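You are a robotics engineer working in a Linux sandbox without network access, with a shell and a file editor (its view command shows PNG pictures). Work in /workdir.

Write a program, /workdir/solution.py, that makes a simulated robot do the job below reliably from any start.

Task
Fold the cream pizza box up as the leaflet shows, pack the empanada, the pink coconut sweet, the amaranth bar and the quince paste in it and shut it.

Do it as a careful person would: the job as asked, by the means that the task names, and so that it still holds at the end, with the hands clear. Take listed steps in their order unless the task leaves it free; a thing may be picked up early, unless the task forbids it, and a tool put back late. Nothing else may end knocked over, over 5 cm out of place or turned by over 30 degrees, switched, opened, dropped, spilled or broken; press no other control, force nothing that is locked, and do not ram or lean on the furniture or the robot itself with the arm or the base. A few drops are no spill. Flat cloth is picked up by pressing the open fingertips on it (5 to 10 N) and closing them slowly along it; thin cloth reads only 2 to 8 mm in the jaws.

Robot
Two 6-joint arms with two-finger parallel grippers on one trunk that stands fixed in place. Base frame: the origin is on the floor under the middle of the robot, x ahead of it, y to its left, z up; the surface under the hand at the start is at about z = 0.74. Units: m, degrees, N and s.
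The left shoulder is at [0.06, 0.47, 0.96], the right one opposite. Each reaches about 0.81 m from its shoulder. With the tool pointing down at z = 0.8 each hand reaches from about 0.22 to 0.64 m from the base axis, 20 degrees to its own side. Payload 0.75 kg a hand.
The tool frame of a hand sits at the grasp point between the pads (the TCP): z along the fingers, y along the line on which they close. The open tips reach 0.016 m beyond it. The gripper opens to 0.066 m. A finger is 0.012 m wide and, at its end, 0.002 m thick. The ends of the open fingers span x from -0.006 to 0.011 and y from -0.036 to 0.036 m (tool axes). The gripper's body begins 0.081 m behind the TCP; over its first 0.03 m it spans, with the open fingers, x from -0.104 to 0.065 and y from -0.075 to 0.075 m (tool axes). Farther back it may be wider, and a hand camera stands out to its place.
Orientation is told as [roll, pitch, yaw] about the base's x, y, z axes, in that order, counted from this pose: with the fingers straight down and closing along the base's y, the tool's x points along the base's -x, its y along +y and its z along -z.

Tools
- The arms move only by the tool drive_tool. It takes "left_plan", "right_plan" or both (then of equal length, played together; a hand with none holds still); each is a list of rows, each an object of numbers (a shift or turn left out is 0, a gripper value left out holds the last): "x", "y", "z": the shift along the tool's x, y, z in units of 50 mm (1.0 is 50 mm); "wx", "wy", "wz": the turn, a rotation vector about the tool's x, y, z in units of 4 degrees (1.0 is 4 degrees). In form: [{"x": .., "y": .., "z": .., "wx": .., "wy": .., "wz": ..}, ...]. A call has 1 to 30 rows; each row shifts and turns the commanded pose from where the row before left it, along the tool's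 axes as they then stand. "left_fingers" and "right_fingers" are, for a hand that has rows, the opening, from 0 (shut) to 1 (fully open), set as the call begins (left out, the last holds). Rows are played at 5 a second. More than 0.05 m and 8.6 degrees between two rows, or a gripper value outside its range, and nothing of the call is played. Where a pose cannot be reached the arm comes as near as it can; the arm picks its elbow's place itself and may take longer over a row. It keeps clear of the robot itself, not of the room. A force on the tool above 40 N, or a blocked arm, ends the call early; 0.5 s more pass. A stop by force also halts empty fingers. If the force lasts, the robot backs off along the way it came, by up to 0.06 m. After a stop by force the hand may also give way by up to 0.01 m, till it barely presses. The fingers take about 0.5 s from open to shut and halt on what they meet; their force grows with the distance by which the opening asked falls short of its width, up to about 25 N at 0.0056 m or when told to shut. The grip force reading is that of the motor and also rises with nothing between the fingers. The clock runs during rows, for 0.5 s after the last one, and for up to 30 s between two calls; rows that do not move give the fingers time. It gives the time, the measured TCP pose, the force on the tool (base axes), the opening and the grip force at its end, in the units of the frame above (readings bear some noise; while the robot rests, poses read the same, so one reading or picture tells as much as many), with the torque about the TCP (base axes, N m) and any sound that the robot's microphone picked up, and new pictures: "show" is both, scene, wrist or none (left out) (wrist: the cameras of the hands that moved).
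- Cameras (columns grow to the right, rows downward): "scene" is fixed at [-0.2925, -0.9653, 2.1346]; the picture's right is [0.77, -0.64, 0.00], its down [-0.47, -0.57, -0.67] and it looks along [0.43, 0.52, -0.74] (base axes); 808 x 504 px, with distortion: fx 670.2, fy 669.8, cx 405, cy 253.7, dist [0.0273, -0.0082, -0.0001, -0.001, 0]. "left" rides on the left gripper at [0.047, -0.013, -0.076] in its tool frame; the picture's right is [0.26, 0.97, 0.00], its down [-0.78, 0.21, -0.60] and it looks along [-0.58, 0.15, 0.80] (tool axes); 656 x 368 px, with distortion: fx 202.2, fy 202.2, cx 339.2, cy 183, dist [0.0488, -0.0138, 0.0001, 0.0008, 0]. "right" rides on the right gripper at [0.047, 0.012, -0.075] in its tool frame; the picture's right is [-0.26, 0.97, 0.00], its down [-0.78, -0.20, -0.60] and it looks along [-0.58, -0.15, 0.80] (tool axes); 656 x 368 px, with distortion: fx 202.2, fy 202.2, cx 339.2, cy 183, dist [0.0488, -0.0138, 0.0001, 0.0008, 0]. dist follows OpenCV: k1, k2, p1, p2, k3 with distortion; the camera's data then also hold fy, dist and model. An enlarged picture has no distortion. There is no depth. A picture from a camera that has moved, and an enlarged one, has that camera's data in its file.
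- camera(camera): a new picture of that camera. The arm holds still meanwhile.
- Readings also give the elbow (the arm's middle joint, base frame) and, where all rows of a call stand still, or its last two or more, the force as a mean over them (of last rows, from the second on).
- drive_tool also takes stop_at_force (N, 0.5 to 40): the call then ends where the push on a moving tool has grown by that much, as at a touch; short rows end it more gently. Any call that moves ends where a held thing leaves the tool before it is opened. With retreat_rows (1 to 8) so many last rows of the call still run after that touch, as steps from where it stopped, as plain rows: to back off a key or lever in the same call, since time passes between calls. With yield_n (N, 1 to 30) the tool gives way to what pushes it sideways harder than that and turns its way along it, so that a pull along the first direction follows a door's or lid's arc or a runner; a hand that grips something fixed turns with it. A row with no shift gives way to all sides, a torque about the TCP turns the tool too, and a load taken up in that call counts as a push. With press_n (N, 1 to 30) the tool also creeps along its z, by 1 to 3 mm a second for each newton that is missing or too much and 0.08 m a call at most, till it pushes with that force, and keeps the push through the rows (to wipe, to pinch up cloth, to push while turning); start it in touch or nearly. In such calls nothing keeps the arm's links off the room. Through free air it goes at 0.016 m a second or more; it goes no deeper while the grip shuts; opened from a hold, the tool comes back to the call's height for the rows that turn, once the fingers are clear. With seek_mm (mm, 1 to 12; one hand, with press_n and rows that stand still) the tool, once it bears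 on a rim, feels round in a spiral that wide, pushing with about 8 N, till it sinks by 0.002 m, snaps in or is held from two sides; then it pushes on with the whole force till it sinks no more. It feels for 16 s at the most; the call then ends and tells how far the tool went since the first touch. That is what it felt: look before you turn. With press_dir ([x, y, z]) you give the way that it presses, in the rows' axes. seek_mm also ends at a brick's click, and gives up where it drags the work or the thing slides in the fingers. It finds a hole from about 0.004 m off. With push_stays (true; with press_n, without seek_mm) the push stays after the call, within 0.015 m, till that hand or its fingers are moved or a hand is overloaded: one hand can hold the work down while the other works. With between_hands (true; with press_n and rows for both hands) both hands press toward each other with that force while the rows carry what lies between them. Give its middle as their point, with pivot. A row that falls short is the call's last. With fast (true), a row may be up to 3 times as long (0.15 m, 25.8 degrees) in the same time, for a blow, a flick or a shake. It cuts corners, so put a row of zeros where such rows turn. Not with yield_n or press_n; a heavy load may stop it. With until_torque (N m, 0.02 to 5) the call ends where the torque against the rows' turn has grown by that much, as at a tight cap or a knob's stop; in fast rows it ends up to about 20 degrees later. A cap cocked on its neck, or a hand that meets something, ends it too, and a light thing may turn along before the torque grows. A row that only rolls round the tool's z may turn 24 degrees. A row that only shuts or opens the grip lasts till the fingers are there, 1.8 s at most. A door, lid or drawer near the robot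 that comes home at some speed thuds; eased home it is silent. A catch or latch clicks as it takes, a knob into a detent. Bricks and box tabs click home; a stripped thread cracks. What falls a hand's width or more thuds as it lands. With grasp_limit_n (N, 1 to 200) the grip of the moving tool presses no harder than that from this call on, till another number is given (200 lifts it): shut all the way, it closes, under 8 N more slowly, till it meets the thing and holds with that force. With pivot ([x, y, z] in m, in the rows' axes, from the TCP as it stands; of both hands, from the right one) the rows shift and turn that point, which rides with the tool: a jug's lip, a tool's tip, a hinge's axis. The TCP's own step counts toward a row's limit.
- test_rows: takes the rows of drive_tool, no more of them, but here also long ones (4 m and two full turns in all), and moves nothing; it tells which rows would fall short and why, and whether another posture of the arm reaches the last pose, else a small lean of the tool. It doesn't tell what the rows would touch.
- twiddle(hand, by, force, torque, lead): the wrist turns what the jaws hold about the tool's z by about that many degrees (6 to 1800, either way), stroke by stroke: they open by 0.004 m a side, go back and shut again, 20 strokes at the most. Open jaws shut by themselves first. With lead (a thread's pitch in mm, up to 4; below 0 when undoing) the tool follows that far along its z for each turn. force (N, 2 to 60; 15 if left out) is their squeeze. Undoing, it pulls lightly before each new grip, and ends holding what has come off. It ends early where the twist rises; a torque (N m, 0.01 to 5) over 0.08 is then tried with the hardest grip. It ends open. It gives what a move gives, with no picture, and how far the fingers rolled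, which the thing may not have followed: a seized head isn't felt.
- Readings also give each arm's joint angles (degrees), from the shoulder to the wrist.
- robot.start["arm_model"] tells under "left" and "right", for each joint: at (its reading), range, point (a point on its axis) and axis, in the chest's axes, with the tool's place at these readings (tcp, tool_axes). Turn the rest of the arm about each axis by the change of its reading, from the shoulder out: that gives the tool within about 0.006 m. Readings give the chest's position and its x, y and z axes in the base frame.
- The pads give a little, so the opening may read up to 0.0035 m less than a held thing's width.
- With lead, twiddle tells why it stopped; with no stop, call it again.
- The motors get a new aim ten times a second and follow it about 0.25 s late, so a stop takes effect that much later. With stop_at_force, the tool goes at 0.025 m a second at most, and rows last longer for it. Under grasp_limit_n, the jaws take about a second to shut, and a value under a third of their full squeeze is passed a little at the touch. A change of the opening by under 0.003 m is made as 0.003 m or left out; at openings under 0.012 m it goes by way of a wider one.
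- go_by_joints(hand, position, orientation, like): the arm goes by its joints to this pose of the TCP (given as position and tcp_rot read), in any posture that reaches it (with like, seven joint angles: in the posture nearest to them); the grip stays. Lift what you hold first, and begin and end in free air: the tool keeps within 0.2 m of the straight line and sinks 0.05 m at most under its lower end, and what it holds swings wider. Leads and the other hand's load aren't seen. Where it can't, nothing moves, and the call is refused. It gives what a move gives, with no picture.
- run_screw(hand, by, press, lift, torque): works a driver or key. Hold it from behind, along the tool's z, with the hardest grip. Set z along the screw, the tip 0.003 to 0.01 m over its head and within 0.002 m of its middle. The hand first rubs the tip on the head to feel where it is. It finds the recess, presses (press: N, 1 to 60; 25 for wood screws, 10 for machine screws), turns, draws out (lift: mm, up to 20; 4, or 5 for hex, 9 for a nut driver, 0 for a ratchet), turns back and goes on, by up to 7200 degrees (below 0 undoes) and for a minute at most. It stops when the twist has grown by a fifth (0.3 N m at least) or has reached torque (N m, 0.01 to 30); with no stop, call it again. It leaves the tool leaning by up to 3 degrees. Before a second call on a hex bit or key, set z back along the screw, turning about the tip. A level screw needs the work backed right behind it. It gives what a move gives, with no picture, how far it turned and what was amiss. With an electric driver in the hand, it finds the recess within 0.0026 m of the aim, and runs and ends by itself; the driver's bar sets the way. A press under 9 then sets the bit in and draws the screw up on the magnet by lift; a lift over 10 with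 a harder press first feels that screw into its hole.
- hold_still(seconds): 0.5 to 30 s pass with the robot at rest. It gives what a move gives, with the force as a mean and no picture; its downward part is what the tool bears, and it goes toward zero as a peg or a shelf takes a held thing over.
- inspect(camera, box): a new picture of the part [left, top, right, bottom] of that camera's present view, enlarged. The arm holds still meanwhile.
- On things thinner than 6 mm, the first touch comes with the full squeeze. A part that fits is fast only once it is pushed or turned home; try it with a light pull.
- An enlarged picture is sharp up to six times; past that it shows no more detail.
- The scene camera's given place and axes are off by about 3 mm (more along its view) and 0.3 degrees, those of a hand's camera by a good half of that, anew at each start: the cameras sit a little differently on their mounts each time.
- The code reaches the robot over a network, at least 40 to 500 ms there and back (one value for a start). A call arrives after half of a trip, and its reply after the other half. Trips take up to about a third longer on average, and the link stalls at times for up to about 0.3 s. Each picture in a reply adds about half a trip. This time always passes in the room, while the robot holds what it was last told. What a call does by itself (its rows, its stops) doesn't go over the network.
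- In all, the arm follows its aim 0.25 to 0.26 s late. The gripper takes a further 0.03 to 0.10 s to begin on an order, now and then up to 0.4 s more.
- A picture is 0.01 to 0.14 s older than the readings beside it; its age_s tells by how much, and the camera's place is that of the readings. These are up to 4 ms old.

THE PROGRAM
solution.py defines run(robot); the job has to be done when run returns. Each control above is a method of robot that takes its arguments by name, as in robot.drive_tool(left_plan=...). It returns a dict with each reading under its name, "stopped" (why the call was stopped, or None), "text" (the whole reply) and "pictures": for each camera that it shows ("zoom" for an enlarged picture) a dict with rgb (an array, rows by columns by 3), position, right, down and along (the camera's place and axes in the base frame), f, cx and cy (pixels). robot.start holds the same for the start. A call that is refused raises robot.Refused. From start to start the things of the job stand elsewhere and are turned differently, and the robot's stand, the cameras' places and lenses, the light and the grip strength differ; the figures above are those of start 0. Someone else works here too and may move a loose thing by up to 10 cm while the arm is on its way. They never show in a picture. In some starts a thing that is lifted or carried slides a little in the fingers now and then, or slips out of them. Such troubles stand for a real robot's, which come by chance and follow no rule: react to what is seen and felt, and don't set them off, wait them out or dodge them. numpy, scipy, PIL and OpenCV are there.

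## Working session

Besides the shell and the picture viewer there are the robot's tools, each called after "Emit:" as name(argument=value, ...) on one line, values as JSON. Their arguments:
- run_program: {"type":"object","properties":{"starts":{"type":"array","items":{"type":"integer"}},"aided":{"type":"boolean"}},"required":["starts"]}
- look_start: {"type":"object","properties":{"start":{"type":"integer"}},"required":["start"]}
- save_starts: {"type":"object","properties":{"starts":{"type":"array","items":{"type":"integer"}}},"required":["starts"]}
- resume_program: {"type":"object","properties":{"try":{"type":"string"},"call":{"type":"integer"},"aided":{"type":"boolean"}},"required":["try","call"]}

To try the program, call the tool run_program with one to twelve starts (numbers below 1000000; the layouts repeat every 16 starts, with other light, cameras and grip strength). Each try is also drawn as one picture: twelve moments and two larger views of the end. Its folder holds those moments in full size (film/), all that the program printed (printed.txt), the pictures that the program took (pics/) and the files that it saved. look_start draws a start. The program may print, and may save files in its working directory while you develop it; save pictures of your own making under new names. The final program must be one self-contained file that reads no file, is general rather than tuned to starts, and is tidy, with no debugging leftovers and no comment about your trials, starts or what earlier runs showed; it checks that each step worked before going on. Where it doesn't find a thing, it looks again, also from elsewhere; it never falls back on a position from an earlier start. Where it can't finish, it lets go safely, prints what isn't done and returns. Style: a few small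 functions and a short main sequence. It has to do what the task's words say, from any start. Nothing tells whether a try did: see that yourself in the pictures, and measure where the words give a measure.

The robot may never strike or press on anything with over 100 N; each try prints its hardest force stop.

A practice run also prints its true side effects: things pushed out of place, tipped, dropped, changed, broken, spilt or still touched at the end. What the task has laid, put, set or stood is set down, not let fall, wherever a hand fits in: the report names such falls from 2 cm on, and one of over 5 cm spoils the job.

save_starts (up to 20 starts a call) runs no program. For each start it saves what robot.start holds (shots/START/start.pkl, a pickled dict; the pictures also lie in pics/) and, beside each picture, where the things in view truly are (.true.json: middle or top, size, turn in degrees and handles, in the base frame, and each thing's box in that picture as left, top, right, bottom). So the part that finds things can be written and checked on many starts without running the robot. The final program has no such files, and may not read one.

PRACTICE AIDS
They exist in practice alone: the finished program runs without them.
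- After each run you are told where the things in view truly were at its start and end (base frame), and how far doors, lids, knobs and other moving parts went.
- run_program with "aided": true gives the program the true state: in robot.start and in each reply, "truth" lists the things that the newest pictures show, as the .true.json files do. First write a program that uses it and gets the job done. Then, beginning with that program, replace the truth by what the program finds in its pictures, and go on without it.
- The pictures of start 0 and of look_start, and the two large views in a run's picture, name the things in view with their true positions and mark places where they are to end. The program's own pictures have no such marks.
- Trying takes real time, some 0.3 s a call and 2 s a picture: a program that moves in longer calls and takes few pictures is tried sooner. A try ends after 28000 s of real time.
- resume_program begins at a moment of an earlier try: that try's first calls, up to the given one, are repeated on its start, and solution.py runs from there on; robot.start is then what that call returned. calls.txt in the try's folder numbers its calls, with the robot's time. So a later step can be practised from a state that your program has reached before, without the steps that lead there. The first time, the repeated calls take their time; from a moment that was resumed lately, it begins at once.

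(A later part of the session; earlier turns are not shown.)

Emit:
run_program(starts=[64,65,66,67,68,69,70,71,72,73,74,75], aided=true)

```text
start 64: the program ran to its end; ended at 1777 s after 964 calls; force stops 0; side effects: none; picture: runs/075_start64/film.png
truly, at the start (base frame, m): cream pizza box middle [0.457, 0.025, 0.741], turned -22.0 degrees; empanada middle [0.49, -0.38, 0.759], turned -95.0 degrees; cream pizza box inside top [0.458, 0.026, 0.743], turned -22.0 degrees; pink coconut sweet middle [0.404, -0.38, 0.759], turned 175.0 degrees; amaranth bar middle [0.413, -0.277, 0.758], turned -99.0 degrees; quince paste middle [0.497, -0.278, 0.758], turned -91.0 degrees; cream pizza box left front ear middle [0.317, -0.039, 0.741], turned to -0.0 degrees (shut 90.0, open 0.0); cream pizza box left side middle [0.359, 0.065, 0.741], turned to 0.0 degrees (shut 90.0, open 0.0); cream pizza box front wall middle [0.415, -0.078, 0.741], turned to -0.0 degrees (shut 90.0, open 0.0); cream pizza box wall top middle [0.404, -0.104, 0.741], turned to -0.0 degrees (shut 90.0, open 0.0); cream pizza box inner wall middle [0.394, -0.129, 0.741], turned to 0.0 degrees (shut 90.0, open 0.0); cream pizza box left back ear middle [0.402, 0.167, 0.741], turned to 0.0 degrees (shut 90.0, open 0.0); cream pizza box back wall middle [0.5, 0.128, 0.741], turned to -0.0 degrees (shut 90.0, open 0.0); cream pizza box right front ear middle [0.513, -0.12, 0.741], turned to -0.0 degrees (shut 90.0, open 0.0); cream pizza box right side middle [0.556, -0.016, 0.741], turned to 0.0 degrees (shut 90.0, open 0.0); sweets board middle [0.45, -0.329, 0.744], turned 175.0 degrees
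truly, at the end (base frame, m): cream pizza box middle [0.412, -0.052, 0.741], turned 1.0 degrees; cream pizza box inside top [0.412, -0.05, 0.743], turned 1.0 degrees; cream pizza box wall top middle [0.413, -0.135, 0.791], turned to 89.2 degrees (shut 90.0, open 0.0); cream pizza box front wall middle [0.414, -0.139, 0.766], turned to 89.4 degrees (shut 90.0, open 0.0); cream pizza box lid flap middle [0.413, -0.127, 0.77], turned to 87.0 degrees (shut 90.0, open 0.0); sweets board middle [0.451, -0.328, 0.744], turned 175.0 degrees; cream pizza box left lid wing middle [0.335, -0.05, 0.771], turned to 92.8 degrees (shut 90.0, open 0.0); cream pizza box lid middle [0.411, -0.045, 0.79], turned to 92.7 degrees (shut 90.0, open 0.0); cream pizza box left side middle [0.33, -0.054, 0.766], turned to 89.9 degrees (shut 90.0, open 0.0); cream pizza box right lid wing middle [0.486, -0.046, 0.771], turned to 98.9 degrees (shut 90.0, open 0.0); cream pizza box right side middle [0.493, -0.05, 0.766], turned to 89.4 degrees (shut 90.0, open 0.0); cream pizza box left back ear middle [0.356, 0.03, 0.766], turned to 89.4 degrees (shut 90.0, open 0.0); cream pizza box back wall middle [0.41, 0.036, 0.766], turned to 87.5 degrees (shut 90.0, open 0.0)
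truly, parts that move: cream pizza box left front ear turns from 90 (shut) to 0 (open) degrees: -0 at the start, -24 to 134.2 on the way, 89.6 at the end; cream pizza box left side turns from 90 (shut) to 0 (open) degrees: 0 at the start, 0 to 140.6 on the way, 89.9 at the end; cream pizza box front wall turns from 90 (shut) to 0 (open) degrees: -0 at the start, -0.1 to 90.6 on the way, 89.4 at the end; cream pizza box wall top turns from 90 (shut) to 0 (open) degrees: -0 at the start, -0.5 to 91 on the way, 89.2 at the end; cream pizza box inner wall turns from 90 (shut) to 0 (open) degrees: 0 at the start, 0 to 150.2 on the way, 90 at the end; cream pizza box left back ear turns from 90 (shut) to 0 (open) degrees: 0 at the start, -12.5 to 153.7 on the way, 89.4 at the end; cream pizza box back wall turns from 90 (shut) to 0 (open) degrees: -0 at the start, -0.1 to 90.5 on the way, 87.5 at the end; cream pizza box right front ear turns from 90 (shut) to 0 (open) degrees: -0 at the start, -19.4 to 134.6 on the way, 89.6 at the end
fold_front_ears: the right hand cannot reach there

start 65: the program ran to its end; ended at 1361 s after 822 calls; force stops 0; side effects: none; picture: runs/075_start65/film.png
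truly, at the start (base frame, m): cream pizza box middle [0.428, 0.063, 0.741], turned 1.0 degrees; empanada middle [0.444, -0.359, 0.759], turned -163.0 degrees; cream pizza box inside top [0.428, 0.065, 0.743], turned 1.0 degrees; pink coconut sweet middle [0.413, -0.279, 0.759], turned 107.0 degrees; amaranth bar middle [0.512, -0.249, 0.758], turned -167.0 degrees; quince paste middle [0.542, -0.328, 0.758], turned -159.0 degrees; cream pizza box left front ear middle [0.323, -0.05, 0.741], turned to -0.0 degrees (shut 90.0, open 0.0); cream pizza box left side middle [0.322, 0.062, 0.741], turned to 0.0 degrees (shut 90.0, open 0.0); cream pizza box front wall middle [0.429, -0.048, 0.741], turned to -0.0 degrees (shut 90.0, open 0.0); cream pizza box wall top middle [0.429, -0.076, 0.741], turned to -0.0 degrees (shut 90.0, open 0.0); cream pizza box inner wall middle [0.43, -0.103, 0.741], turned to 0.0 degrees (shut 90.0, open 0.0); cream pizza box left back ear middle [0.321, 0.173, 0.741], turned to 0.0 degrees (shut 90.0, open 0.0); sweets board middle [0.478, -0.303, 0.744], turned 107.0 degrees; cream pizza box back wall middle [0.427, 0.175, 0.741], turned to -0.0 degrees (shut 90.0, open 0.0); cream pizza box right front ear middle [0.535, -0.048, 0.741], turned to -0.0 degrees (shut 90.0, open 0.0); cream pizza box right side middle [0.534, 0.065, 0.741], turned to 0.0 degrees (shut 90.0, open 0.0)
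truly, at the end (base frame, m): cream pizza box middle [0.396, -0.057, 0.741], turned 0.0 degrees; cream pizza box inside top [0.396, -0.055, 0.743], turned 0.0 degrees; cream pizza box wall top middle [0.396, -0.141, 0.791], turned to 88.1 degrees (shut 90.0, open 0.0); cream pizza box left front ear middle [0.344, -0.14, 0.766], turned to 89.6 degrees (shut 90.0, open 0.0); cream pizza box front wall middle [0.396, -0.144, 0.766], turned to 89.4 degrees (shut 90.0, open 0.0); cream pizza box lid flap middle [0.396, -0.132, 0.771], turned to 87.3 degrees (shut 90.0, open 0.0); cream pizza box inner wall middle [0.396, -0.137, 0.767], turned to 91.0 degrees (shut 90.0, open 0.0); sweets board middle [0.478, -0.303, 0.744], turned 107.0 degrees; cream pizza box lid middle [0.396, -0.05, 0.791], turned to 92.3 degrees (shut 90.0, open 0.0); cream pizza box left lid wing middle [0.32, -0.053, 0.772], turned to 92.0 degrees (shut 90.0, open 0.0); cream pizza box left side middle [0.314, -0.057, 0.766], turned to 89.4 degrees (shut 90.0, open 0.0); cream pizza box right lid wing middle [0.47, -0.053, 0.772], turned to 97.8 degrees (shut 90.0, open 0.0); cream pizza box right side middle [0.478, -0.057, 0.766], turned to 89.2 degrees (shut 90.0, open 0.0); cream pizza box left back ear middle [0.342, 0.026, 0.766], turned to 89.4 degrees (shut 90.0, open 0.0); cream pizza box back wall middle [0.396, 0.031, 0.766], turned to 87.4 degrees (shut 90.0, open 0.0)
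truly, parts that move: cream pizza box left front ear turns from 90 (shut) to 0 (open) degrees: -0 at the start, -24 to 136.4 on the way, 89.6 at the end; cream pizza box left side turns from 90 (shut) to 0 (open) degrees: 0 at the start, 0 to 140.9 on the way, 89.4 at the end; cream pizza box front wall turns from 90 (shut) to 0 (open) degrees: -0 at the start, -0.1 to 90.6 on the way, 89.4 at the end; cream pizza box wall top turns from 90 (shut) to 0 (open) degrees: -0 at the start, -0 to 89.9 on the way, 88.1 at the end; cream pizza box inner wall turns from 90 (shut) to 0 (open) degrees: 0 at the start, 0 to 147.4 on the way, 91 at the end; cream pizza box left back ear turns from 90 (shut) to 0 (open) degrees: 0 at the start, -13.3 to 153.4 on the way, 89.4 at the end; cream pizza box back wall turns from 90 (shut) to 0 (open) degrees: -0 at the start, -0.1 to 90.5 on the way, 87.4 at the end; cream pizza box right front ear turns from 90 (shut) to 0 (open) degrees: -0 at the start, -27.1 to 138.2 on the way, 89.6 at the end

start 66: the program ran to its end; ended at 1488 s after 817 calls; force stops 0; side effects: none; picture: runs/075_start66/film.png
truly, at the start (base frame, m): cream pizza box middle [0.419, 0.199, 0.741], turned -2.0 degrees; empanada middle [0.506, -0.229, 0.759], turned 39.0 degrees; cream pizza box inside top [0.419, 0.2, 0.743], turned -2.0 degrees; pink coconut sweet middle [0.566, -0.292, 0.759], turned -51.0 degrees; amaranth bar middle [0.486, -0.357, 0.758], turned 35.0 degrees; quince paste middle [0.428, -0.296, 0.758], turned 43.0 degrees; sweets board middle [0.497, -0.294, 0.744], turned -51.0 degrees; cream pizza box inner wall middle [0.413, 0.032, 0.741], turned to 0.0 degrees (shut 90.0, open 0.0); cream pizza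 box wall top middle [0.414, 0.06, 0.741], turned to -0.0 degrees (shut 90.0, open 0.0); cream pizza box left front ear middle [0.309, 0.09, 0.741], turned to -0.0 degrees (shut 90.0, open 0.0); cream pizza box front wall middle [0.415, 0.088, 0.741], turned to -0.0 degrees (shut 90.0, open 0.0); cream pizza box left side middle [0.313, 0.203, 0.741], turned to 0.0 degrees (shut 90.0, open 0.0); cream pizza box right front ear middle [0.521, 0.083, 0.741], turned to -0.0 degrees (shut 90.0, open 0.0); cream pizza box right side middle [0.525, 0.195, 0.741], turned to 0.0 degrees (shut 90.0, open 0.0); cream pizza box left back ear middle [0.317, 0.313, 0.741], turned to 0.0 degrees (shut 90.0, open 0.0); cream pizza box back wall middle [0.423, 0.31, 0.741], turned to -0.0 degrees (shut 90.0, open 0.0)
truly, at the end (base frame, m): cream pizza box middle [0.406, -0.041, 0.741], turned 2.0 degrees; cream pizza box inside top [0.406, -0.039, 0.743], turned 2.0 degrees; cream pizza box wall top middle [0.409, -0.124, 0.791], turned to 87.5 degrees (shut 90.0, open 0.0); cream pizza box left front ear middle [0.357, -0.126, 0.766], turned to 89.6 degrees (shut 90.0, open 0.0); cream pizza box front wall middle [0.409, -0.127, 0.766], turned to 89.4 degrees (shut 90.0, open 0.0); cream pizza box lid flap middle [0.409, -0.116, 0.769], turned to 86.8 degrees (shut 90.0, open 0.0); cream pizza box inner wall middle [0.409, -0.12, 0.767], turned to 91.7 degrees (shut 90.0, open 0.0); sweets board middle [0.496, -0.294, 0.744], turned -51.0 degrees; cream pizza box lid middle [0.406, -0.033, 0.79], turned to 92.9 degrees (shut 90.0, open 0.0); cream pizza box left lid wing middle [0.33, -0.039, 0.771], turned to 93.9 degrees (shut 90.0, open 0.0); cream pizza box left side middle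 [0.324, -0.044, 0.766], turned to 89.6 degrees (shut 90.0, open 0.0); cream pizza box right lid wing middle [0.479, -0.034, 0.771], turned to 100.2 degrees (shut 90.0, open 0.0); cream pizza box right side middle [0.488, -0.037, 0.766], turned to 89.2 degrees (shut 90.0, open 0.0); cream pizza box left back ear middle [0.349, 0.041, 0.766], turned to 89.4 degrees (shut 90.0, open 0.0); cream pizza box back wall middle [0.403, 0.047, 0.766], turned to 87.5 degrees (shut 90.0, open 0.0); cream pizza box right back ear middle [0.457, 0.045, 0.766], turned to 89.4 degrees (shut 90.0, open 0.0)
truly, parts that move: cream pizza box inner wall turns from 90 (shut) to 0 (open) degrees: 0 at the start, 0 to 148.2 on the way, 91.7 at the end; cream pizza box wall top turns from 90 (shut) to 0 (open) degrees: -0 at the start, -0 to 89.3 on the way, 87.5 at the end; cream pizza box left front ear turns from 90 (shut) to 0 (open) degrees: -0 at the start, -28.6 to 137.8 on the way, 89.6 at the end; cream pizza box front wall turns from 90 (shut) to 0 (open) degrees: -0 at the start, -0.1 to 90.6 on the way, 89.4 at the end; cream pizza box left side turns from 90 (shut) to 0 (open) degrees: 0 at the start, 0 to 142.5 on the way, 89.6 at the end; cream pizza box right front ear turns from 90 (shut) to 0 (open) degrees: -0 at the start, -28.5 to 139.8 on the way, 89.6 at the end; cream pizza box right side turns from 90 (shut) to 0 (open) degrees: 0 at the start, 0 to 142.9 on the way, 89.2 at the end; cream pizza box left back ear turns from 90 (shut) to 0 (open) degrees: 0 at the start, -17.8 to 152.4 on the way, 89.4 at the end

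start 67: the program ran to its end; ended at 1838 s after 946 calls; force stops 0; side effects: none; picture: runs/075_start67/film.png
truly, at the start (base frame, m): cream pizza box middle [0.431, 0.072, 0.741], turned 29.0 degrees; empanada middle [0.427, -0.345, 0.759], turned -157.0 degrees; cream pizza box inside top [0.43, 0.074, 0.743], turned 29.0 degrees; pink coconut sweet middle [0.387, -0.268, 0.759], turned 113.0 degrees; amaranth bar middle [0.482, -0.228, 0.758], turned -161.0 degrees; quince paste middle [0.521, -0.303, 0.758], turned -153.0 degrees; cream pizza box left side middle [0.338, 0.021, 0.741], turned to 0.0 degrees (shut 90.0, open 0.0); cream pizza box left back ear middle [0.285, 0.118, 0.741], turned to 0.0 degrees (shut 90.0, open 0.0); cream pizza box left front ear middle [0.393, -0.078, 0.741], turned to -0.0 degrees (shut 90.0, open 0.0); cream pizza box back wall middle [0.377, 0.17, 0.741], turned to -0.0 degrees (shut 90.0, open 0.0); cream pizza box front wall middle [0.485, -0.025, 0.741], turned to -0.0 degrees (shut 90.0, open 0.0); sweets board middle [0.454, -0.285, 0.744], turned 113.0 degrees; cream pizza box wall top middle [0.498, -0.05, 0.741], turned to -0.0 degrees (shut 90.0, open 0.0); cream pizza box right side middle [0.524, 0.124, 0.741], turned to 0.0 degrees (shut 90.0, open 0.0); cream pizza box inner wall middle [0.512, -0.074, 0.741], turned to 0.0 degrees (shut 90.0, open 0.0); cream pizza box left lid wing middle [0.24, 0.219, 0.741], turned to 0.0 degrees (shut 90.0, open 0.0)
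truly, at the end (base frame, m): cream pizza box middle [0.387, -0.049, 0.741], turned 1.0 degrees; cream pizza box inside top [0.387, -0.047, 0.743], turned 1.0 degrees; cream pizza box wall top middle [0.389, -0.132, 0.791], turned to 87.5 degrees (shut 90.0, open 0.0); cream pizza box front wall middle [0.389, -0.135, 0.766], turned to 89.4 degrees (shut 90.0, open 0.0); cream pizza box inner wall middle [0.389, -0.128, 0.767], turned to 91.6 degrees (shut 90.0, open 0.0); cream pizza box lid flap middle [0.388, -0.124, 0.769], turned to 86.8 degrees (shut 90.0, open 0.0); sweets board middle [0.455, -0.285, 0.744], turned 113.0 degrees; cream pizza box lid middle [0.387, -0.042, 0.79], turned to 92.9 degrees (shut 90.0, open 0.0); cream pizza box left lid wing middle [0.312, -0.046, 0.771], turned to 94.7 degrees (shut 90.0, open 0.0); cream pizza box left side middle [0.305, -0.05, 0.766], turned to 89.3 degrees (shut 90.0, open 0.0); cream pizza box right lid wing middle [0.461, -0.043, 0.771], turned to 97.4 degrees (shut 90.0, open 0.0); cream pizza box right side middle [0.469, -0.047, 0.766], turned to 89.3 degrees (shut 90.0, open 0.0); cream pizza box left back ear middle [0.331, 0.034, 0.766], turned to 89.7 degrees (shut 90.0, open 0.0); cream pizza box back wall middle [0.385, 0.039, 0.766], turned to 87.7 degrees (shut 90.0, open 0.0); pizza box leaflet middle [0.711, 0.233, 0.873], turned -87.0 degrees
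truly, parts that move: cream pizza box left side turns from 90 (shut) to 0 (open) degrees: 0 at the start, 0 to 140.9 on the way, 89.3 at the end; cream pizza box left back ear turns from 90 (shut) to 0 (open) degrees: 0 at the start, -13.3 to 154.6 on the way, 89.7 at the end; cream pizza box left front ear turns from 90 (shut) to 0 (open) degrees: -0 at the start, -20.3 to 134.5 on the way, 89.6 at the end; cream pizza box back wall turns from 90 (shut) to 0 (open) degrees: -0 at the start, -0.1 to 90.5 on the way, 87.7 at the end; cream pizza box front wall turns from 90 (shut) to 0 (open) degrees: -0 at the start, -0.1 to 90.6 on the way, 89.4 at the end; cream pizza box wall top turns from 90 (shut) to 0 (open) degrees: -0 at the start, -0 to 89.5 on the way, 87.5 at the end; cream pizza box right side turns from 90 (shut) to 0 (open) degrees: 0 at the start, 0 to 138.5 on the way, 89.3 at the end; cream pizza box inner wall turns from 90 (shut) to 0 (open) degrees: 0 at the start, 0 to 147.6 on the way, 91.6 at the end

start 68: the program ran to its end; ended at 1539 s after 869 calls; force stops 0; side effects: none; picture: runs/075_start68/film.png
truly, at the start (base frame, m): cream pizza box middle [0.463, 0.035, 0.741], turned 4.0 degrees; empanada middle [0.485, -0.31, 0.759], turned -37.0 degrees; cream pizza box inside top [0.463, 0.037, 0.743], turned 4.0 degrees; pink coconut sweet middle [0.439, -0.384, 0.759], turned -127.0 degrees; amaranth bar middle [0.357, -0.323, 0.758], turned -41.0 degrees; quince paste middle [0.401, -0.251, 0.758], turned -33.0 degrees; cream pizza box left side middle [0.357, 0.027, 0.741], turned to 0.0 degrees (shut 90.0, open 0.0); cream pizza box left front ear middle [0.365, -0.085, 0.741], turned to -0.0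 degrees (shut 90.0, open 0.0); cream pizza box left back ear middle [0.349, 0.138, 0.741], turned to 0.0 degrees (shut 90.0, open 0.0); cream pizza box front wall middle [0.471, -0.076, 0.741], turned to -0.0 degrees (shut 90.0, open 0.0); sweets board middle [0.42, -0.317, 0.744], turned -127.0 degrees; cream pizza box wall top middle [0.473, -0.104, 0.741], turned to -0.0 degrees (shut 90.0, open 0.0); cream pizza box inner wall middle [0.475, -0.131, 0.741], turned to 0.0 degrees (shut 90.0, open 0.0); cream pizza box back wall middle [0.455, 0.146, 0.741], turned to -0.0 degrees (shut 90.0, open 0.0); cream pizza box left lid wing middle [0.351, 0.248, 0.741], turned to 0.0 degrees (shut 90.0, open 0.0); cream pizza box right side middle [0.569, 0.043, 0.741], turned to 0.0 degrees (shut 90.0, open 0.0)
truly, at the end (base frame, m): cream pizza box middle [0.391, -0.059, 0.741], turned -1.0 degrees; cream pizza box inside top [0.391, -0.058, 0.743], turned -1.0 degrees; cream pizza box wall top middle [0.389, -0.143, 0.791], turned to 87.3 degrees (shut 90.0, open 0.0); cream pizza box front wall middle [0.389, -0.146, 0.766], turned to 89.4 degrees (shut 90.0, open 0.0); cream pizza box lid flap middle [0.389, -0.135, 0.769], turned to 86.8 degrees (shut 90.0, open 0.0); cream pizza box inner wall middle [0.389, -0.139, 0.767], turned to 91.8 degrees (shut 90.0, open 0.0); sweets board middle [0.421, -0.317, 0.744], turned -126.0 degrees; cream pizza box lid middle [0.391, -0.052, 0.79], turned to 92.9 degrees (shut 90.0, open 0.0); cream pizza box left lid wing middle [0.315, -0.054, 0.771], turned to 92.4 degrees (shut 90.0, open 0.0); cream pizza box left side middle [0.309, -0.058, 0.766], turned to 89.6 degrees (shut 90.0, open 0.0); cream pizza box right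 lid wing middle [0.465, -0.057, 0.771], turned to 97.8 degrees (shut 90.0, open 0.0); cream pizza box right side middle [0.473, -0.061, 0.766], turned to 89.2 degrees (shut 90.0, open 0.0); cream pizza box left back ear middle [0.338, 0.025, 0.766], turned to 89.4 degrees (shut 90.0, open 0.0); cream pizza box back wall middle [0.392, 0.028, 0.766], turned to 87.5 degrees (shut 90.0, open 0.0)
truly, parts that move: cream pizza box left side turns from 90 (shut) to 0 (open) degrees: 0 at the start, 0 to 141 on the way, 89.6 at the end; cream pizza box left front ear turns from 90 (shut) to 0 (open) degrees: -0 at the start, -26 to 135.8 on the way, 89.6 at the end; cream pizza box left back ear turns from 90 (shut) to 0 (open) degrees: 0 at the start, -13.4 to 152.7 on the way, 89.4 at the end; cream pizza box front wall turns from 90 (shut) to 0 (open) degrees: -0 at the start, -0.1 to 90.6 on the way, 89.4 at the end; cream pizza box wall top turns from 90 (shut) to 0 (open) degrees: -0 at the start, -0.7 to 89.1 on the way, 87.3 at the end; cream pizza box inner wall turns from 90 (shut) to 0 (open) degrees: 0 at the start, 0 to 147.4 on the way, 91.8 at the end; cream pizza box back wall turns from 90 (shut) to 0 (open) degrees: -0 at the start, -0.1 to 90.5 on the way, 87.5 at the end; cream pizza box left lid wing turns from 90 (shut) to 0 (open) degrees: 0 at the start, 0 to 155.8 on the way, 92.4 at the end

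start 69: the program ran to its end; ended at 1400 s after 858 calls; force stops 0; side effects: none; picture: runs/075_start69/film.png
truly, at the start (base frame, m): cream pizza box middle [0.449, 0.079, 0.741], turned 15.0 degrees; empanada middle [0.457, -0.247, 0.759], turned 40.0 degrees; cream pizza box inside top [0.449, 0.081, 0.743], turned 15.0 degrees; pink coconut sweet middle [0.517, -0.309, 0.759], turned -50.0 degrees; amaranth bar middle [0.438, -0.375, 0.758], turned 36.0 degrees; quince paste middle [0.379, -0.314, 0.758], turned 44.0 degrees; cream pizza box left side middle [0.347, 0.051, 0.741], turned to 0.0 degrees (shut 90.0, open 0.0); cream pizza box left front ear middle [0.377, -0.057, 0.741], turned to -0.0 degrees (shut 90.0, open 0.0); cream pizza box front wall middle [0.479, -0.028, 0.741], turned to -0.0 degrees (shut 90.0, open 0.0); sweets board middle [0.448, -0.312, 0.744], turned -50.0 degrees; cream pizza box wall top middle [0.486, -0.055, 0.741], turned to -0.0 degrees (shut 90.0, open 0.0); cream pizza box left back ear middle [0.318, 0.158, 0.741], turned to 0.0 degrees (shut 90.0, open 0.0); cream pizza box inner wall middle [0.493, -0.082, 0.741], turned to 0.0 degrees (shut 90.0, open 0.0); cream pizza box back wall middle [0.42, 0.186, 0.741], turned to -0.0 degrees (shut 90.0, open 0.0); cream pizza box right side middle [0.552, 0.107, 0.741], turned to 0.0 degrees (shut 90.0, open 0.0); cream pizza box right front ear middle [0.581, -0.001, 0.741], turned to -0.0 degrees (shut 90.0, open 0.0)
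truly, at the end (base frame, m): cream pizza box middle [0.404, -0.042, 0.741], turned 2.0 degrees; cream pizza box inside top [0.404, -0.04, 0.743], turned 2.0 degrees; cream pizza box wall top middle [0.407, -0.125, 0.791], turned to 88.1 degrees (shut 90.0, open 0.0); cream pizza box front wall middle [0.407, -0.129, 0.766], turned to 89.4 degrees (shut 90.0, open 0.0); cream pizza box lid flap middle [0.406, -0.117, 0.77], turned to 86.9 degrees (shut 90.0, open 0.0); cream pizza box inner wall middle [0.406, -0.122, 0.767], turned to 91.1 degrees (shut 90.0, open 0.0); sweets board middle [0.448, -0.312, 0.744], turned -50.0 degrees; cream pizza box left lid wing middle [0.328, -0.04, 0.771], turned to 93.4 degrees (shut 90.0, open 0.0); cream pizza box lid middle [0.404, -0.035, 0.79], turned to 92.8 degrees (shut 90.0, open 0.0); cream pizza box left side middle [0.323, -0.044, 0.766], turned to 89.7 degrees (shut 90.0, open 0.0); cream pizza box right lid wing middle [0.477, -0.036, 0.771], turned to 100.9 degrees (shut 90.0, open 0.0); cream pizza box left back ear middle [0.348, 0.04, 0.766], turned to 89.4 degrees (shut 90.0, open 0.0); cream pizza box right side middle [0.486, -0.04, 0.766], turned to 89.2 degrees (shut 90.0, open 0.0); cream pizza box back wall middle [0.402, 0.046, 0.766], turned to 87.5 degrees (shut 90.0, open 0.0); cream pizza box right back ear middle [0.456, 0.043, 0.766], turned to 89.4 degrees (shut 90.0, open 0.0)
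truly, parts that move: cream pizza box left side turns from 90 (shut) to 0 (open) degrees: 0 at the start, 0 to 140.3 on the way, 89.7 at the end; cream pizza box left front ear turns from 90 (shut) to 0 (open) degrees: -0 at the start, -23.4 to 136.6 on the way, 89.6 at the end; cream pizza box front wall turns from 90 (shut) to 0 (open) degrees: -0 at the start, -0.1 to 90.6 on the way, 89.4 at the end; cream pizza box wall top turns from 90 (shut) to 0 (open) degrees: -0 at the start, -0 to 89.7 on the way, 88.1 at the end; cream pizza box left back ear turns from 90 (shut) to 0 (open) degrees: 0 at the start, -12 to 149.8 on the way, 89.4 at the end; cream pizza box inner wall turns from 90 (shut) to 0 (open) degrees: 0 at the start, 0 to 146.9 on the way, 91.1 at the end; cream pizza box back wall turns from 90 (shut) to 0 (open) degrees: -0 at the start, -0.1 to 90.5 on the way, 87.5 at the end; cream pizza box right side turns from 90 (shut) to 0 (open) degrees: 0 at the start, 0 to 138.9 on the way, 89.2 at the end

start 70: the program ran to its end; ended at 1383 s after 842 calls; force stops 0; side effects: none; picture: runs/075_start70/film.png
truly, at the start (base frame, m): cream pizza box middle [0.402, 0.051, 0.741], turned 5.0 degrees; empanada middle [0.54, -0.337, 0.759], turned -75.0 degrees; cream pizza box inside top [0.402, 0.053, 0.743], turned 5.0 degrees; pink coconut sweet middle [0.458, -0.366, 0.759], turned -165.0 degrees; amaranth bar middle [0.431, -0.267, 0.758], turned -79.0 degrees; quince paste middle [0.51, -0.238, 0.758], turned -71.0 degrees; cream pizza box left side middle [0.296, 0.042, 0.741], turned to 0.0 degrees (shut 90.0, open 0.0); cream pizza box left front ear middle [0.306, -0.07, 0.741], turned to -0.0 degrees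 (shut 90.0, open 0.0); cream pizza box front wall middle [0.412, -0.06, 0.741], turned to -0.0 degrees (shut 90.0, open 0.0); cream pizza box wall top middle [0.414, -0.088, 0.741], turned to -0.0 degrees (shut 90.0, open 0.0); cream pizza box inner wall middle [0.417, -0.115, 0.741], turned to 0.0 degrees (shut 90.0, open 0.0); cream pizza box left back ear middle [0.287, 0.152, 0.741], turned to 0.0 degrees (shut 90.0, open 0.0); cream pizza box right side middle [0.508, 0.06, 0.741], turned to 0.0 degrees (shut 90.0, open 0.0); cream pizza box back wall middle [0.392, 0.162, 0.741], turned to -0.0 degrees (shut 90.0, open 0.0); cream pizza box right front ear middle [0.517, -0.052, 0.741], turned to -0.0 degrees (shut 90.0, open 0.0); cream pizza box right back ear middle [0.498, 0.171, 0.741], turned to 0.0 degrees (shut 90.0, open 0.0)
truly, at the end (base frame, m): cream pizza box middle [0.387, -0.047, 0.741], turned 0.0 degrees; cream pizza box inside top [0.387, -0.046, 0.743], turned 0.0 degrees; cream pizza box wall top middle [0.388, -0.131, 0.791], turned to 81.9 degrees (shut 90.0, open 0.0); cream pizza box left front ear middle [0.335, -0.131, 0.766], turned to 89.6 degrees (shut 90.0, open 0.0); cream pizza box lid flap middle [0.388, -0.123, 0.774], turned to 88.0 degrees (shut 90.0, open 0.0); cream pizza box front wall middle [0.388, -0.134, 0.766], turned to 89.5 degrees (shut 90.0, open 0.0); cream pizza box inner wall middle [0.388, -0.127, 0.767], turned to 97.2 degrees (shut 90.0, open 0.0); cream pizza box left lid wing middle [0.311, -0.044, 0.773], turned to 92.0 degrees (shut 90.0, open 0.0); cream pizza box lid middle [0.387, -0.04, 0.792], turned to 91.5 degrees (shut 90.0, open 0.0); cream pizza box left side middle [0.306, -0.048, 0.766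], turned to 89.4 degrees (shut 90.0, open 0.0); sweets board middle [0.485, -0.302, 0.744], turned -165.0 degrees; cream pizza box left back ear middle [0.333, 0.036, 0.766], turned to 89.4 degrees (shut 90.0, open 0.0); cream pizza box back wall middle [0.387, 0.04, 0.766], turned to 87.4 degrees (shut 90.0, open 0.0); cream pizza box right lid wing middle [0.461, -0.043, 0.773], turned to 99.7 degrees (shut 90.0, open 0.0); cream pizza box right side middle [0.469, -0.047, 0.766], turned to 89.1 degrees (shut 90.0, open 0.0)
truly, parts that move: cream pizza box left side turns from 90 (shut) to 0 (open) degrees: 0 at the start, 0 to 140.1 on the way, 89.4 at the end; cream pizza box left front ear turns from 90 (shut) to 0 (open) degrees: -0 at the start, -22.2 to 135.5 on the way, 89.6 at the end; cream pizza box front wall turns from 90 (shut) to 0 (open) degrees: -0 at the start, -0.1 to 90.6 on the way, 89.5 at the end; cream pizza box wall top turns from 90 (shut) to 0 (open) degrees: -0 at the start, -0.5 to 83.6 on the way, 81.9 at the end; cream pizza box inner wall turns from 90 (shut) to 0 (open) degrees: 0 at the start, 0 to 150.6 on the way, 97.2 at the end; cream pizza box left back ear turns from 90 (shut) to 0 (open) degrees: 0 at the start, -11.6 to 152.4 on the way, 89.4 at the end; cream pizza box right side turns from 90 (shut) to 0 (open) degrees: 0 at the start, 0 to 144.3 on the way, 89.1 at the end; cream pizza box back wall turns from 90 (shut) to 0 (open) degrees: -0 at the start, -0.1 to 90.5 on the way, 87.4 at the end

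start 71: the program ran to its end; ended at 1601 s after 872 calls; force stops 1, the hardest at 40 N; side effects: none; picture: runs/075_start71/film.png
truly, at the start (base frame, m): cream pizza box middle [0.465, 0.104, 0.741], turned 1.0 degrees; empanada middle [0.337, -0.304, 0.759], turned -177.0 degrees; cream pizza box inside top [0.465, 0.106, 0.743], turned 1.0 degrees; pink coconut sweet middle [0.326, -0.218, 0.759], turned 93.0 degrees; amaranth bar middle [0.429, -0.213, 0.758], turned 179.0 degrees; quince paste middle [0.44, -0.296, 0.758], turned -173.0 degrees; cream pizza box left front ear middle [0.362, -0.011, 0.741], turned to -0.0 degrees (shut 90.0, open 0.0); cream pizza box left side middle [0.359, 0.102, 0.741], turned to 0.0 degrees (shut 90.0, open 0.0); sweets board middle [0.383, -0.257, 0.744], turned 93.0 degrees; cream pizza box front wall middle [0.468, -0.007, 0.741], turned to -0.0 degrees (shut 90.0, open 0.0); cream pizza box left back ear middle [0.356, 0.212, 0.741], turned to 0.0 degrees (shut 90.0, open 0.0); cream pizza box wall top middle [0.469, -0.035, 0.741], turned to -0.0 degrees (shut 90.0, open 0.0); cream pizza box inner wall middle [0.469, -0.062, 0.741], turned to 0.0 degrees (shut 90.0, open 0.0); cream pizza box back wall middle [0.462, 0.216, 0.741], turned to -0.0 degrees (shut 90.0, open 0.0); cream pizza box right front ear middle [0.574, -0.005, 0.741], turned to -0.0 degrees (shut 90.0, open 0.0); cream pizza box right side middle [0.571, 0.107, 0.741], turned to 0.0 degrees (shut 90.0, open 0.0)
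truly, at the end (base frame, m): cream pizza box middle [0.394, -0.052, 0.741], turned 1.0 degrees; cream pizza box inside top [0.394, -0.05, 0.743], turned 1.0 degrees; cream pizza box wall top middle [0.395, -0.136, 0.791], turned to 87.4 degrees (shut 90.0, open 0.0); sweets board middle [0.383, -0.257, 0.744], turned 93.0 degrees; cream pizza box front wall middle [0.395, -0.139, 0.766], turned to 89.4 degrees (shut 90.0, open 0.0); cream pizza box inner wall middle [0.395, -0.132, 0.767], turned to 91.8 degrees (shut 90.0, open 0.0); cream pizza box lid flap middle [0.395, -0.127, 0.765], turned to 85.4 degrees (shut 90.0, open 0.0); cream pizza box lid middle [0.394, -0.045, 0.788], turned to 94.3 degrees (shut 90.0, open 0.0); cream pizza box left side middle [0.312, -0.053, 0.766], turned to 89.8 degrees (shut 90.0, open 0.0); cream pizza box left lid wing middle [0.318, -0.049, 0.769], turned to 92.7 degrees (shut 90.0, open 0.0); cream pizza box right lid wing middle [0.468, -0.047, 0.769], turned to 97.1 degrees (shut 90.0, open 0.0); cream pizza box right side middle [0.476, -0.051, 0.766], turned to 89.5 degrees (shut 90.0, open 0.0); cream pizza box left back ear middle [0.339, 0.031, 0.766], turned to 89.4 degrees (shut 90.0, open 0.0); cream pizza box back wall middle [0.393, 0.035, 0.766], turned to 87.6 degrees (shut 90.0, open 0.0)
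truly, parts that move: cream pizza box left front ear turns from 90 (shut) to 0 (open) degrees: -0 at the start, -17.1 to 138 on the way, 89.6 at the end; cream pizza box left side turns from 90 (shut) to 0 (open) degrees: 0 at the start, 0 to 140.9 on the way, 89.8 at the end; cream pizza box front wall turns from 90 (shut) to 0 (open) degrees: -0 at the start, -0.1 to 90.6 on the way, 89.4 at the end; cream pizza box left back ear turns from 90 (shut) to 0 (open) degrees: 0 at the start, -13.2 to 154.2 on the way, 89.4 at the end; cream pizza box wall top turns from 90 (shut) to 0 (open) degrees: -0 at the start, -0 to 89.3 on the way, 87.4 at the end; cream pizza box inner wall turns from 90 (shut) to 0 (open) degrees: 0 at the start, 0 to 149.1 on the way, 91.8 at the end; cream pizza box back wall turns from 90 (shut) to 0 (open) degrees: -0 at the start, -0.1 to 90.5 on the way, 87.6 at the end; cream pizza box right front ear turns from 90 (shut) to 0 (open) degrees: -0 at the start, -28.4 to 139.3 on the way, 89.6 at the end
fold_front_ears: the right hand was stopped

start 72: the program ran to its end; ended at 1351 s after 818 calls; force stops 0; side effects: none; picture: runs/075_start72/film.png
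truly, at the start (base frame, m): cream pizza box middle [0.471, 0.051, 0.741], turned 9.0 degrees; empanada middle [0.388, -0.271, 0.759], turned 93.0 degrees; cream pizza box inside top [0.471, 0.053, 0.743], turned 9.0 degrees; pink coconut sweet middle [0.474, -0.259, 0.759], turned 3.0 degrees; amaranth bar middle [0.48, -0.362, 0.758], turned 89.0 degrees; quince paste middle [0.396, -0.374, 0.758], turned 97.0 degrees; cream pizza box left side middle [0.366, 0.034, 0.741], turned to -0.0 degrees (shut 90.0, open 0.0); cream pizza box left back ear middle [0.349, 0.144, 0.741], turned to 0.0 degrees (shut 90.0, open 0.0); cream pizza box left front ear middle [0.384, -0.077, 0.741], turned to -0.0 degrees (shut 90.0, open 0.0); cream pizza box front wall middle [0.488, -0.059, 0.741], turned to -0.0 degrees (shut 90.0, open 0.0); cream pizza box back wall middle [0.453, 0.161, 0.741], turned to -0.0 degrees (shut 90.0, open 0.0); cream pizza box wall top middle [0.493, -0.086, 0.741], turned to -0.0 degrees (shut 90.0, open 0.0); sweets board middle [0.435, -0.316, 0.744], turned 3.0 degrees; cream pizza box inner wall middle [0.497, -0.114, 0.741], turned to 0.0 degrees (shut 90.0, open 0.0); cream pizza box left lid wing middle [0.341, 0.254, 0.741], turned to 0.0 degrees (shut 90.0, open 0.0); cream pizza box right side middle [0.576, 0.068, 0.741], turned to -0.0 degrees (shut 90.0, open 0.0)
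truly, at the end (base frame, m): cream pizza box middle [0.399, -0.047, 0.741], turned 1.0 degrees; cream pizza box inside top [0.399, -0.045, 0.743], turned 1.0 degrees; cream pizza box wall top middle [0.401, -0.13, 0.791], turned to 87.8 degrees (shut 90.0, open 0.0); cream pizza box front wall middle [0.401, -0.134, 0.766], turned to 89.4 degrees (shut 90.0, open 0.0); cream pizza box inner wall middle [0.401, -0.126, 0.767], turned to 91.4 degrees (shut 90.0, open 0.0); cream pizza box lid flap middle [0.401, -0.122, 0.768], turned to 86.4 degrees (shut 90.0, open 0.0); sweets board middle [0.436, -0.316, 0.744], turned 3.0 degrees; cream pizza box lid middle [0.399, -0.04, 0.789], turned to 93.3 degrees (shut 90.0, open 0.0); cream pizza box left lid wing middle [0.323, -0.044, 0.77], turned to 92.3 degrees (shut 90.0, open 0.0); cream pizza box left side middle [0.318, -0.048, 0.766], turned to 89.3 degrees (shut 90.0, open 0.0); cream pizza box right lid wing middle [0.474, -0.041, 0.77], turned to 98.2 degrees (shut 90.0, open 0.0); cream pizza box right side middle [0.481, -0.045, 0.766], turned to 89.3 degrees (shut 90.0, open 0.0); cream pizza box back wall middle [0.398, 0.041, 0.766], turned to 87.6 degrees (shut 90.0, open 0.0); cream pizza box right back ear middle [0.452, 0.038, 0.766], turned to 89.6 degrees (shut 90.0, open 0.0)
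truly, parts that move: cream pizza box left side turns from 90 (shut) to 0 (open) degrees: -0 at the start, -0 to 138.5 on the way, 89.3 at the end; cream pizza box left back ear turns from 90 (shut) to 0 (open) degrees: 0 at the start, -8.3 to 152.4 on the way, 89.6 at the end; cream pizza box left front ear turns from 90 (shut) to 0 (open) degrees: -0 at the start, -15.8 to 136.5 on the way, 89.6 at the end; cream pizza box front wall turns from 90 (shut) to 0 (open) degrees: -0 at the start, -0.1 to 91.2 on the way, 89.4 at the end; cream pizza box back wall turns from 90 (shut) to 0 (open) degrees: -0 at the start, -0.1 to 90.5 on the way, 87.6 at the end; cream pizza box wall top turns from 90 (shut) to 0 (open) degrees: -0 at the start, -0 to 89.5 on the way, 87.8 at the end; cream pizza box inner wall turns from 90 (shut) to 0 (open) degrees: 0 at the start, -0.1 to 149.8 on the way, 91.4 at the end; cream pizza box left lid wing turns from 90 (shut) to 0 (open) degrees: 0 at the start, 0 to 156.2 on the way, 92.3 at the end

start 73: the program ran to its end; ended at 1464 s after 836 calls; force stops 1, the hardest at 40 N; side effects: none; picture: runs/075_start73/film.png
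truly, at the start (base frame, m): cream pizza box middle [0.399, 0.026, 0.741], turned -8.0 degrees; empanada middle [0.413, -0.248, 0.759], turned 102.0 degrees; cream pizza box inside top [0.399, 0.028, 0.743], turned -8.0 degrees; pink coconut sweet middle [0.496, -0.224, 0.759], turned 12.0 degrees; amaranth bar middle [0.517, -0.325, 0.758], turned 98.0 degrees; quince paste middle [0.436, -0.348, 0.758], turned 106.0 degrees; cream pizza box left side middle [0.294, 0.042, 0.741], turned to 0.0 degrees (shut 90.0, open 0.0); cream pizza box left front ear middle [0.278, -0.07, 0.741], turned to -0.0 degrees (shut 90.0, open 0.0); sweets board middle [0.466, -0.286, 0.744], turned 12.0 degrees; cream pizza box left back ear middle [0.31, 0.151, 0.741], turned to 0.0 degrees (shut 90.0, open 0.0); cream pizza box front wall middle [0.383, -0.084, 0.741], turned to -0.0 degrees (shut 90.0, open 0.0); cream pizza box back wall middle [0.415, 0.136, 0.741], turned to -0.0 degrees (shut 90.0, open 0.0); cream pizza box wall top middle [0.379, -0.112, 0.741], turned to -0.0 degrees (shut 90.0, open 0.0); cream pizza box inner wall middle [0.375, -0.139, 0.741], turned to 0.0 degrees (shut 90.0, open 0.0); cream pizza box right side middle [0.504, 0.011, 0.741], turned to 0.0 degrees (shut 90.0, open 0.0); cream pizza box left lid wing middle [0.336, 0.258, 0.741], turned to 0.0 degrees (shut 90.0, open 0.0)
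truly, at the end (base frame, m): cream pizza box middle [0.392, -0.049, 0.741], turned -1.0 degrees; cream pizza box inside top [0.392, -0.048, 0.743], turned -1.0 degrees; cream pizza box wall top middle [0.39, -0.133, 0.791], turned to 77.8 degrees (shut 90.0, open 0.0); cream pizza box front wall middle [0.39, -0.136, 0.766], turned to 89.6 degrees (shut 90.0, open 0.0); cream pizza box inner wall middle [0.391, -0.129, 0.768], turned to 101.2 degrees (shut 90.0, open 0.0); cream pizza box lid flap middle [0.391, -0.125, 0.769], turned to 86.8 degrees (shut 90.0, open 0.0); sweets board middle [0.466, -0.286, 0.744], turned 12.0 degrees; cream pizza box lid middle [0.392, -0.042, 0.79], turned to 92.9 degrees (shut 90.0, open 0.0); cream pizza box left lid wing middle [0.316, -0.044, 0.771], turned to 92.4 degrees (shut 90.0, open 0.0); cream pizza box left side middle [0.311, -0.048, 0.766], turned to 90.6 degrees (shut 90.0, open 0.0); cream pizza box right lid wing middle [0.467, -0.047, 0.771], turned to 98.2 degrees (shut 90.0, open 0.0); cream pizza box right side middle [0.474, -0.051, 0.766], turned to 89.3 degrees (shut 90.0, open 0.0); cream pizza box back wall middle [0.394, 0.038, 0.766], turned to 87.5 degrees (shut 90.0, open 0.0)
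truly, parts that move: cream pizza box left side turns from 90 (shut) to 0 (open) degrees: 0 at the start, 0 to 140 on the way, 90.6 at the end; cream pizza box left front ear turns from 90 (shut) to 0 (open) degrees: -0 at the start, -24.3 to 135.8 on the way, 89.6 at the end; cream pizza box left back ear turns from 90 (shut) to 0 (open) degrees: 0 at the start, -11.4 to 155.1 on the way, 89.5 at the end; cream pizza box front wall turns from 90 (shut) to 0 (open) degrees: -0 at the start, -0.1 to 90.6 on the way, 89.6 at the end; cream pizza box back wall turns from 90 (shut) to 0 (open) degrees: -0 at the start, -0.1 to 90.5 on the way, 87.5 at the end; cream pizza box wall top turns from 90 (shut) to 0 (open) degrees: -0 at the start, -1.1 to 79.6 on the way, 77.8 at the end; cream pizza box inner wall turns from 90 (shut) to 0 (open) degrees: 0 at the start, 0 to 147 on the way, 101.2 at the end; cream pizza box right side turns from 90 (shut) to 0 (open) degrees: 0 at the start, 0 to 141.2 on the way, 89.3 at the end
fold_front: the right hand was stopped

start 74: the program ran to its end; ended at 1420 s after 810 calls; force stops 0; side effects: none; picture: runs/075_start74/film.png
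truly, at the start (base frame, m): cream pizza box middle [0.517, 0.189, 0.741], turned -29.0 degrees; empanada middle [0.442, -0.297, 0.759], turned 152.0 degrees; cream pizza box inside top [0.518, 0.19, 0.743], turned -29.0 degrees; pink coconut sweet middle [0.477, -0.217, 0.759], turned 62.0 degrees; amaranth bar middle [0.568, -0.266, 0.758], turned 148.0 degrees; quince paste middle [0.534, -0.343, 0.758], turned 156.0 degrees; sweets board middle [0.505, -0.28, 0.744], turned 62.0 degrees; cream pizza box inner wall middle [0.437, 0.043, 0.741], turned to 0.0 degrees (shut 90.0, open 0.0); cream pizza box left front ear middle [0.37, 0.141, 0.741], turned to -0.0 degrees (shut 90.0, open 0.0); cream pizza box wall top middle [0.45, 0.067, 0.741], turned to -0.0 degrees (shut 90.0, open 0.0); cream pizza box front wall middle [0.464, 0.091, 0.741], turned to -0.0 degrees (shut 90.0, open 0.0); cream pizza box right front ear middle [0.556, 0.039, 0.741], turned to -0.0 degrees (shut 90.0, open 0.0); cream pizza box left side middle [0.424, 0.24, 0.741], turned to 0.0 degrees (shut 90.0, open 0.0); cream pizza box right side middle [0.61, 0.138, 0.741], turned to 0.0 degrees (shut 90.0, open 0.0); cream pizza box left back ear middle [0.477, 0.337, 0.741], turned to 0.0 degrees (shut 90.0, open 0.0); cream pizza box back wall middle [0.571, 0.287, 0.741], turned to -0.0 degrees (shut 90.0, open 0.0)
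truly, at the end (base frame, m): cream pizza box inside top [0.393, -0.05, 0.743], turned 1.0 degrees; cream pizza box wall top middle [0.394, -0.135, 0.791], turned to 87.9 degrees (shut 90.0, open 0.0); cream pizza box front wall middle [0.394, -0.138, 0.766], turned to 89.4 degrees (shut 90.0, open 0.0); cream pizza box inner wall middle [0.394, -0.131, 0.767], turned to 91.3 degrees (shut 90.0, open 0.0); cream pizza box lid flap middle [0.394, -0.127, 0.767], turned to 86.0 degrees (shut 90.0, open 0.0); cream pizza box lid middle [0.393, -0.044, 0.789], turned to 93.7 degrees (shut 90.0, open 0.0); cream pizza box left side middle [0.312, -0.052, 0.766], turned to 90.7 degrees (shut 90.0, open 0.0); cream pizza box left lid wing middle [0.317, -0.048, 0.77], turned to 92.4 degrees (shut 90.0, open 0.0); sweets board middle [0.506, -0.28, 0.744], turned 62.0 degrees; cream pizza box right lid wing middle [0.468, -0.047, 0.77], turned to 98.0 degrees (shut 90.0, open 0.0); cream pizza box right side middle [0.475, -0.051, 0.766], turned to 89.5 degrees (shut 90.0, open 0.0); cream pizza box back wall middle [0.392, 0.036, 0.766], turned to 87.5 degrees (shut 90.0, open 0.0)
truly, parts that move: cream pizza box inner wall turns from 90 (shut) to 0 (open) degrees: 0 at the start, 0 to 148.4 on the way, 91.3 at the end; cream pizza box left front ear turns from 90 (shut) to 0 (open) degrees: -0 at the start, -24.9 to 136.4 on the way, 89.6 at the end; cream pizza box wall top turns from 90 (shut) to 0 (open) degrees: -0 at the start, -0.9 to 89.7 on the way, 87.9 at the end; cream pizza box front wall turns from 90 (shut) to 0 (open) degrees: -0 at the start, -0.1 to 90.6 on the way, 89.4 at the end; cream pizza box right front ear turns from 90 (shut) to 0 (open)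 degrees: -0 at the start, -27.1 to 138.9 on the way, 89.6 at the end; cream pizza box left side turns from 90 (shut) to 0 (open) degrees: 0 at the start, 0 to 141.5 on the way, 90.7 at the end; cream pizza box right side turns from 90 (shut) to 0 (open) degrees: 0 at the start, 0 to 141.4 on the way, 89.5 at the end; cream pizza box left back ear turns from 90 (shut) to 0 (open) degrees: 0 at the start, -14.5 to 150.9 on the way, 87.2 at the end

start 75: the program ran to its end; ended at 1561 s after 965 calls; force stops 0; side effects: none; picture: runs/075_start75/film.png
truly, at the start (base frame, m): cream pizza box middle [0.382, 0.055, 0.741], turned 52.0 degrees; empanada middle [0.377, -0.336, 0.759], turned 178.0 degrees; cream pizza box inside top [0.381, 0.056, 0.743], turned 52.0 degrees; pink coconut sweet middle [0.374, -0.249, 0.759], turned 88.0 degrees; amaranth bar middle [0.477, -0.253, 0.758], turned 174.0 degrees; quince paste middle [0.48, -0.337, 0.758], turned -178.0 degrees; cream pizza box left side middle [0.316, -0.028, 0.741], turned to 0.0 degrees (shut 90.0, open 0.0); cream pizza box left back ear middle [0.23, 0.041, 0.741], turned to 0.0 degrees (shut 90.0, open 0.0); cream pizza box left front ear middle [0.405, -0.098, 0.741], turned to -0.0 degrees (shut 90.0, open 0.0); cream pizza box back wall middle [0.295, 0.124, 0.741], turned to -0.0 degrees (shut 90.0, open 0.0); cream pizza box front wall middle [0.469, -0.014, 0.741], turned to -0.0 degrees (shut 90.0, open 0.0); cream pizza box left lid wing middle [0.15, 0.117, 0.741], turned to 0.0 degrees (shut 90.0, open 0.0); cream pizza box wall top middle [0.491, -0.031, 0.741], turned to -0.0 degrees (shut 90.0, open 0.0); cream pizza box lid middle [0.212, 0.19, 0.741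], turned to -0.0 degrees (shut 90.0, open 0.0); cream pizza box inner wall middle [0.513, -0.048, 0.741], turned to -0.0 degrees (shut 90.0, open 0.0); cream pizza box right side middle [0.448, 0.138, 0.741], turned to -0.0 degrees (shut 90.0, open 0.0)
truly, at the end (base frame, m): cream pizza box inside top [0.385, -0.054, 0.743], turned 0.0 degrees; cream pizza box wall top middle [0.385, -0.139, 0.791], turned to 87.7 degrees (shut 90.0, open 0.0); cream pizza box left front ear middle [0.333, -0.139, 0.766], turned to 89.6 degrees (shut 90.0, open 0.0); cream pizza box front wall middle [0.385, -0.143, 0.766], turned to 89.4 degrees (shut 90.0, open 0.0); cream pizza box lid flap middle [0.385, -0.131, 0.771], turned to 87.2 degrees (shut 90.0, open 0.0); cream pizza box inner wall middle [0.385, -0.136, 0.767], turned to 91.4 degrees (shut 90.0, open 0.0); sweets board middle [0.428, -0.293, 0.744], turned 88.0 degrees; cream pizza box lid middle [0.385, -0.049, 0.791], turned to 92.4 degrees (shut 90.0, open 0.0); cream pizza box left lid wing middle [0.308, -0.052, 0.772], turned to 90.9 degrees (shut 90.0, open 0.0); cream pizza box left side middle [0.303, -0.056, 0.766], turned to 89.3 degrees (shut 90.0, open 0.0); cream pizza box right lid wing middle [0.459, -0.052, 0.772], turned to 98.6 degrees (shut 90.0, open 0.0); cream pizza box right side middle [0.467, -0.056, 0.766], turned to 89.3 degrees (shut 90.0, open 0.0); cream pizza box back wall middle [0.385, 0.032, 0.766], turned to 87.4 degrees (shut 90.0, open 0.0)
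truly, parts that move: cream pizza box left side turns from 90 (shut) to 0 (open) degrees: 0 at the start, 0 to 140.5 on the way, 89.3 at the end; cream pizza box left back ear turns from 90 (shut) to 0 (open) degrees: 0 at the start, -12.4 to 153.1 on the way, 88.3 at the end; cream pizza box left front ear turns from 90 (shut) to 0 (open) degrees: -0 at the start, -21.7 to 137 on the way, 89.6 at the end; cream pizza box back wall turns from 90 (shut) to 0 (open) degrees: -0 at the start, -0.1 to 90.5 on the way, 87.4 at the end; cream pizza box front wall turns from 90 (shut) to 0 (open) degrees: -0 at the start, -0.1 to 91 on the way, 89.4 at the end; cream pizza box left lid wing turns from 90 (shut) to 0 (open) degrees: 0 at the start, 0 to 154.7 on the way, 90.9 at the end; cream pizza box wall top turns from 90 (shut) to 0 (open) degrees: -0 at the start, -0.9 to 89.5 on the way, 87.7 at the end; cream pizza box lid turns from 90 (shut) to 0 (open) degrees: -0 at the start, -0.7 to 92.4 on the way, 92.4 at the end
```

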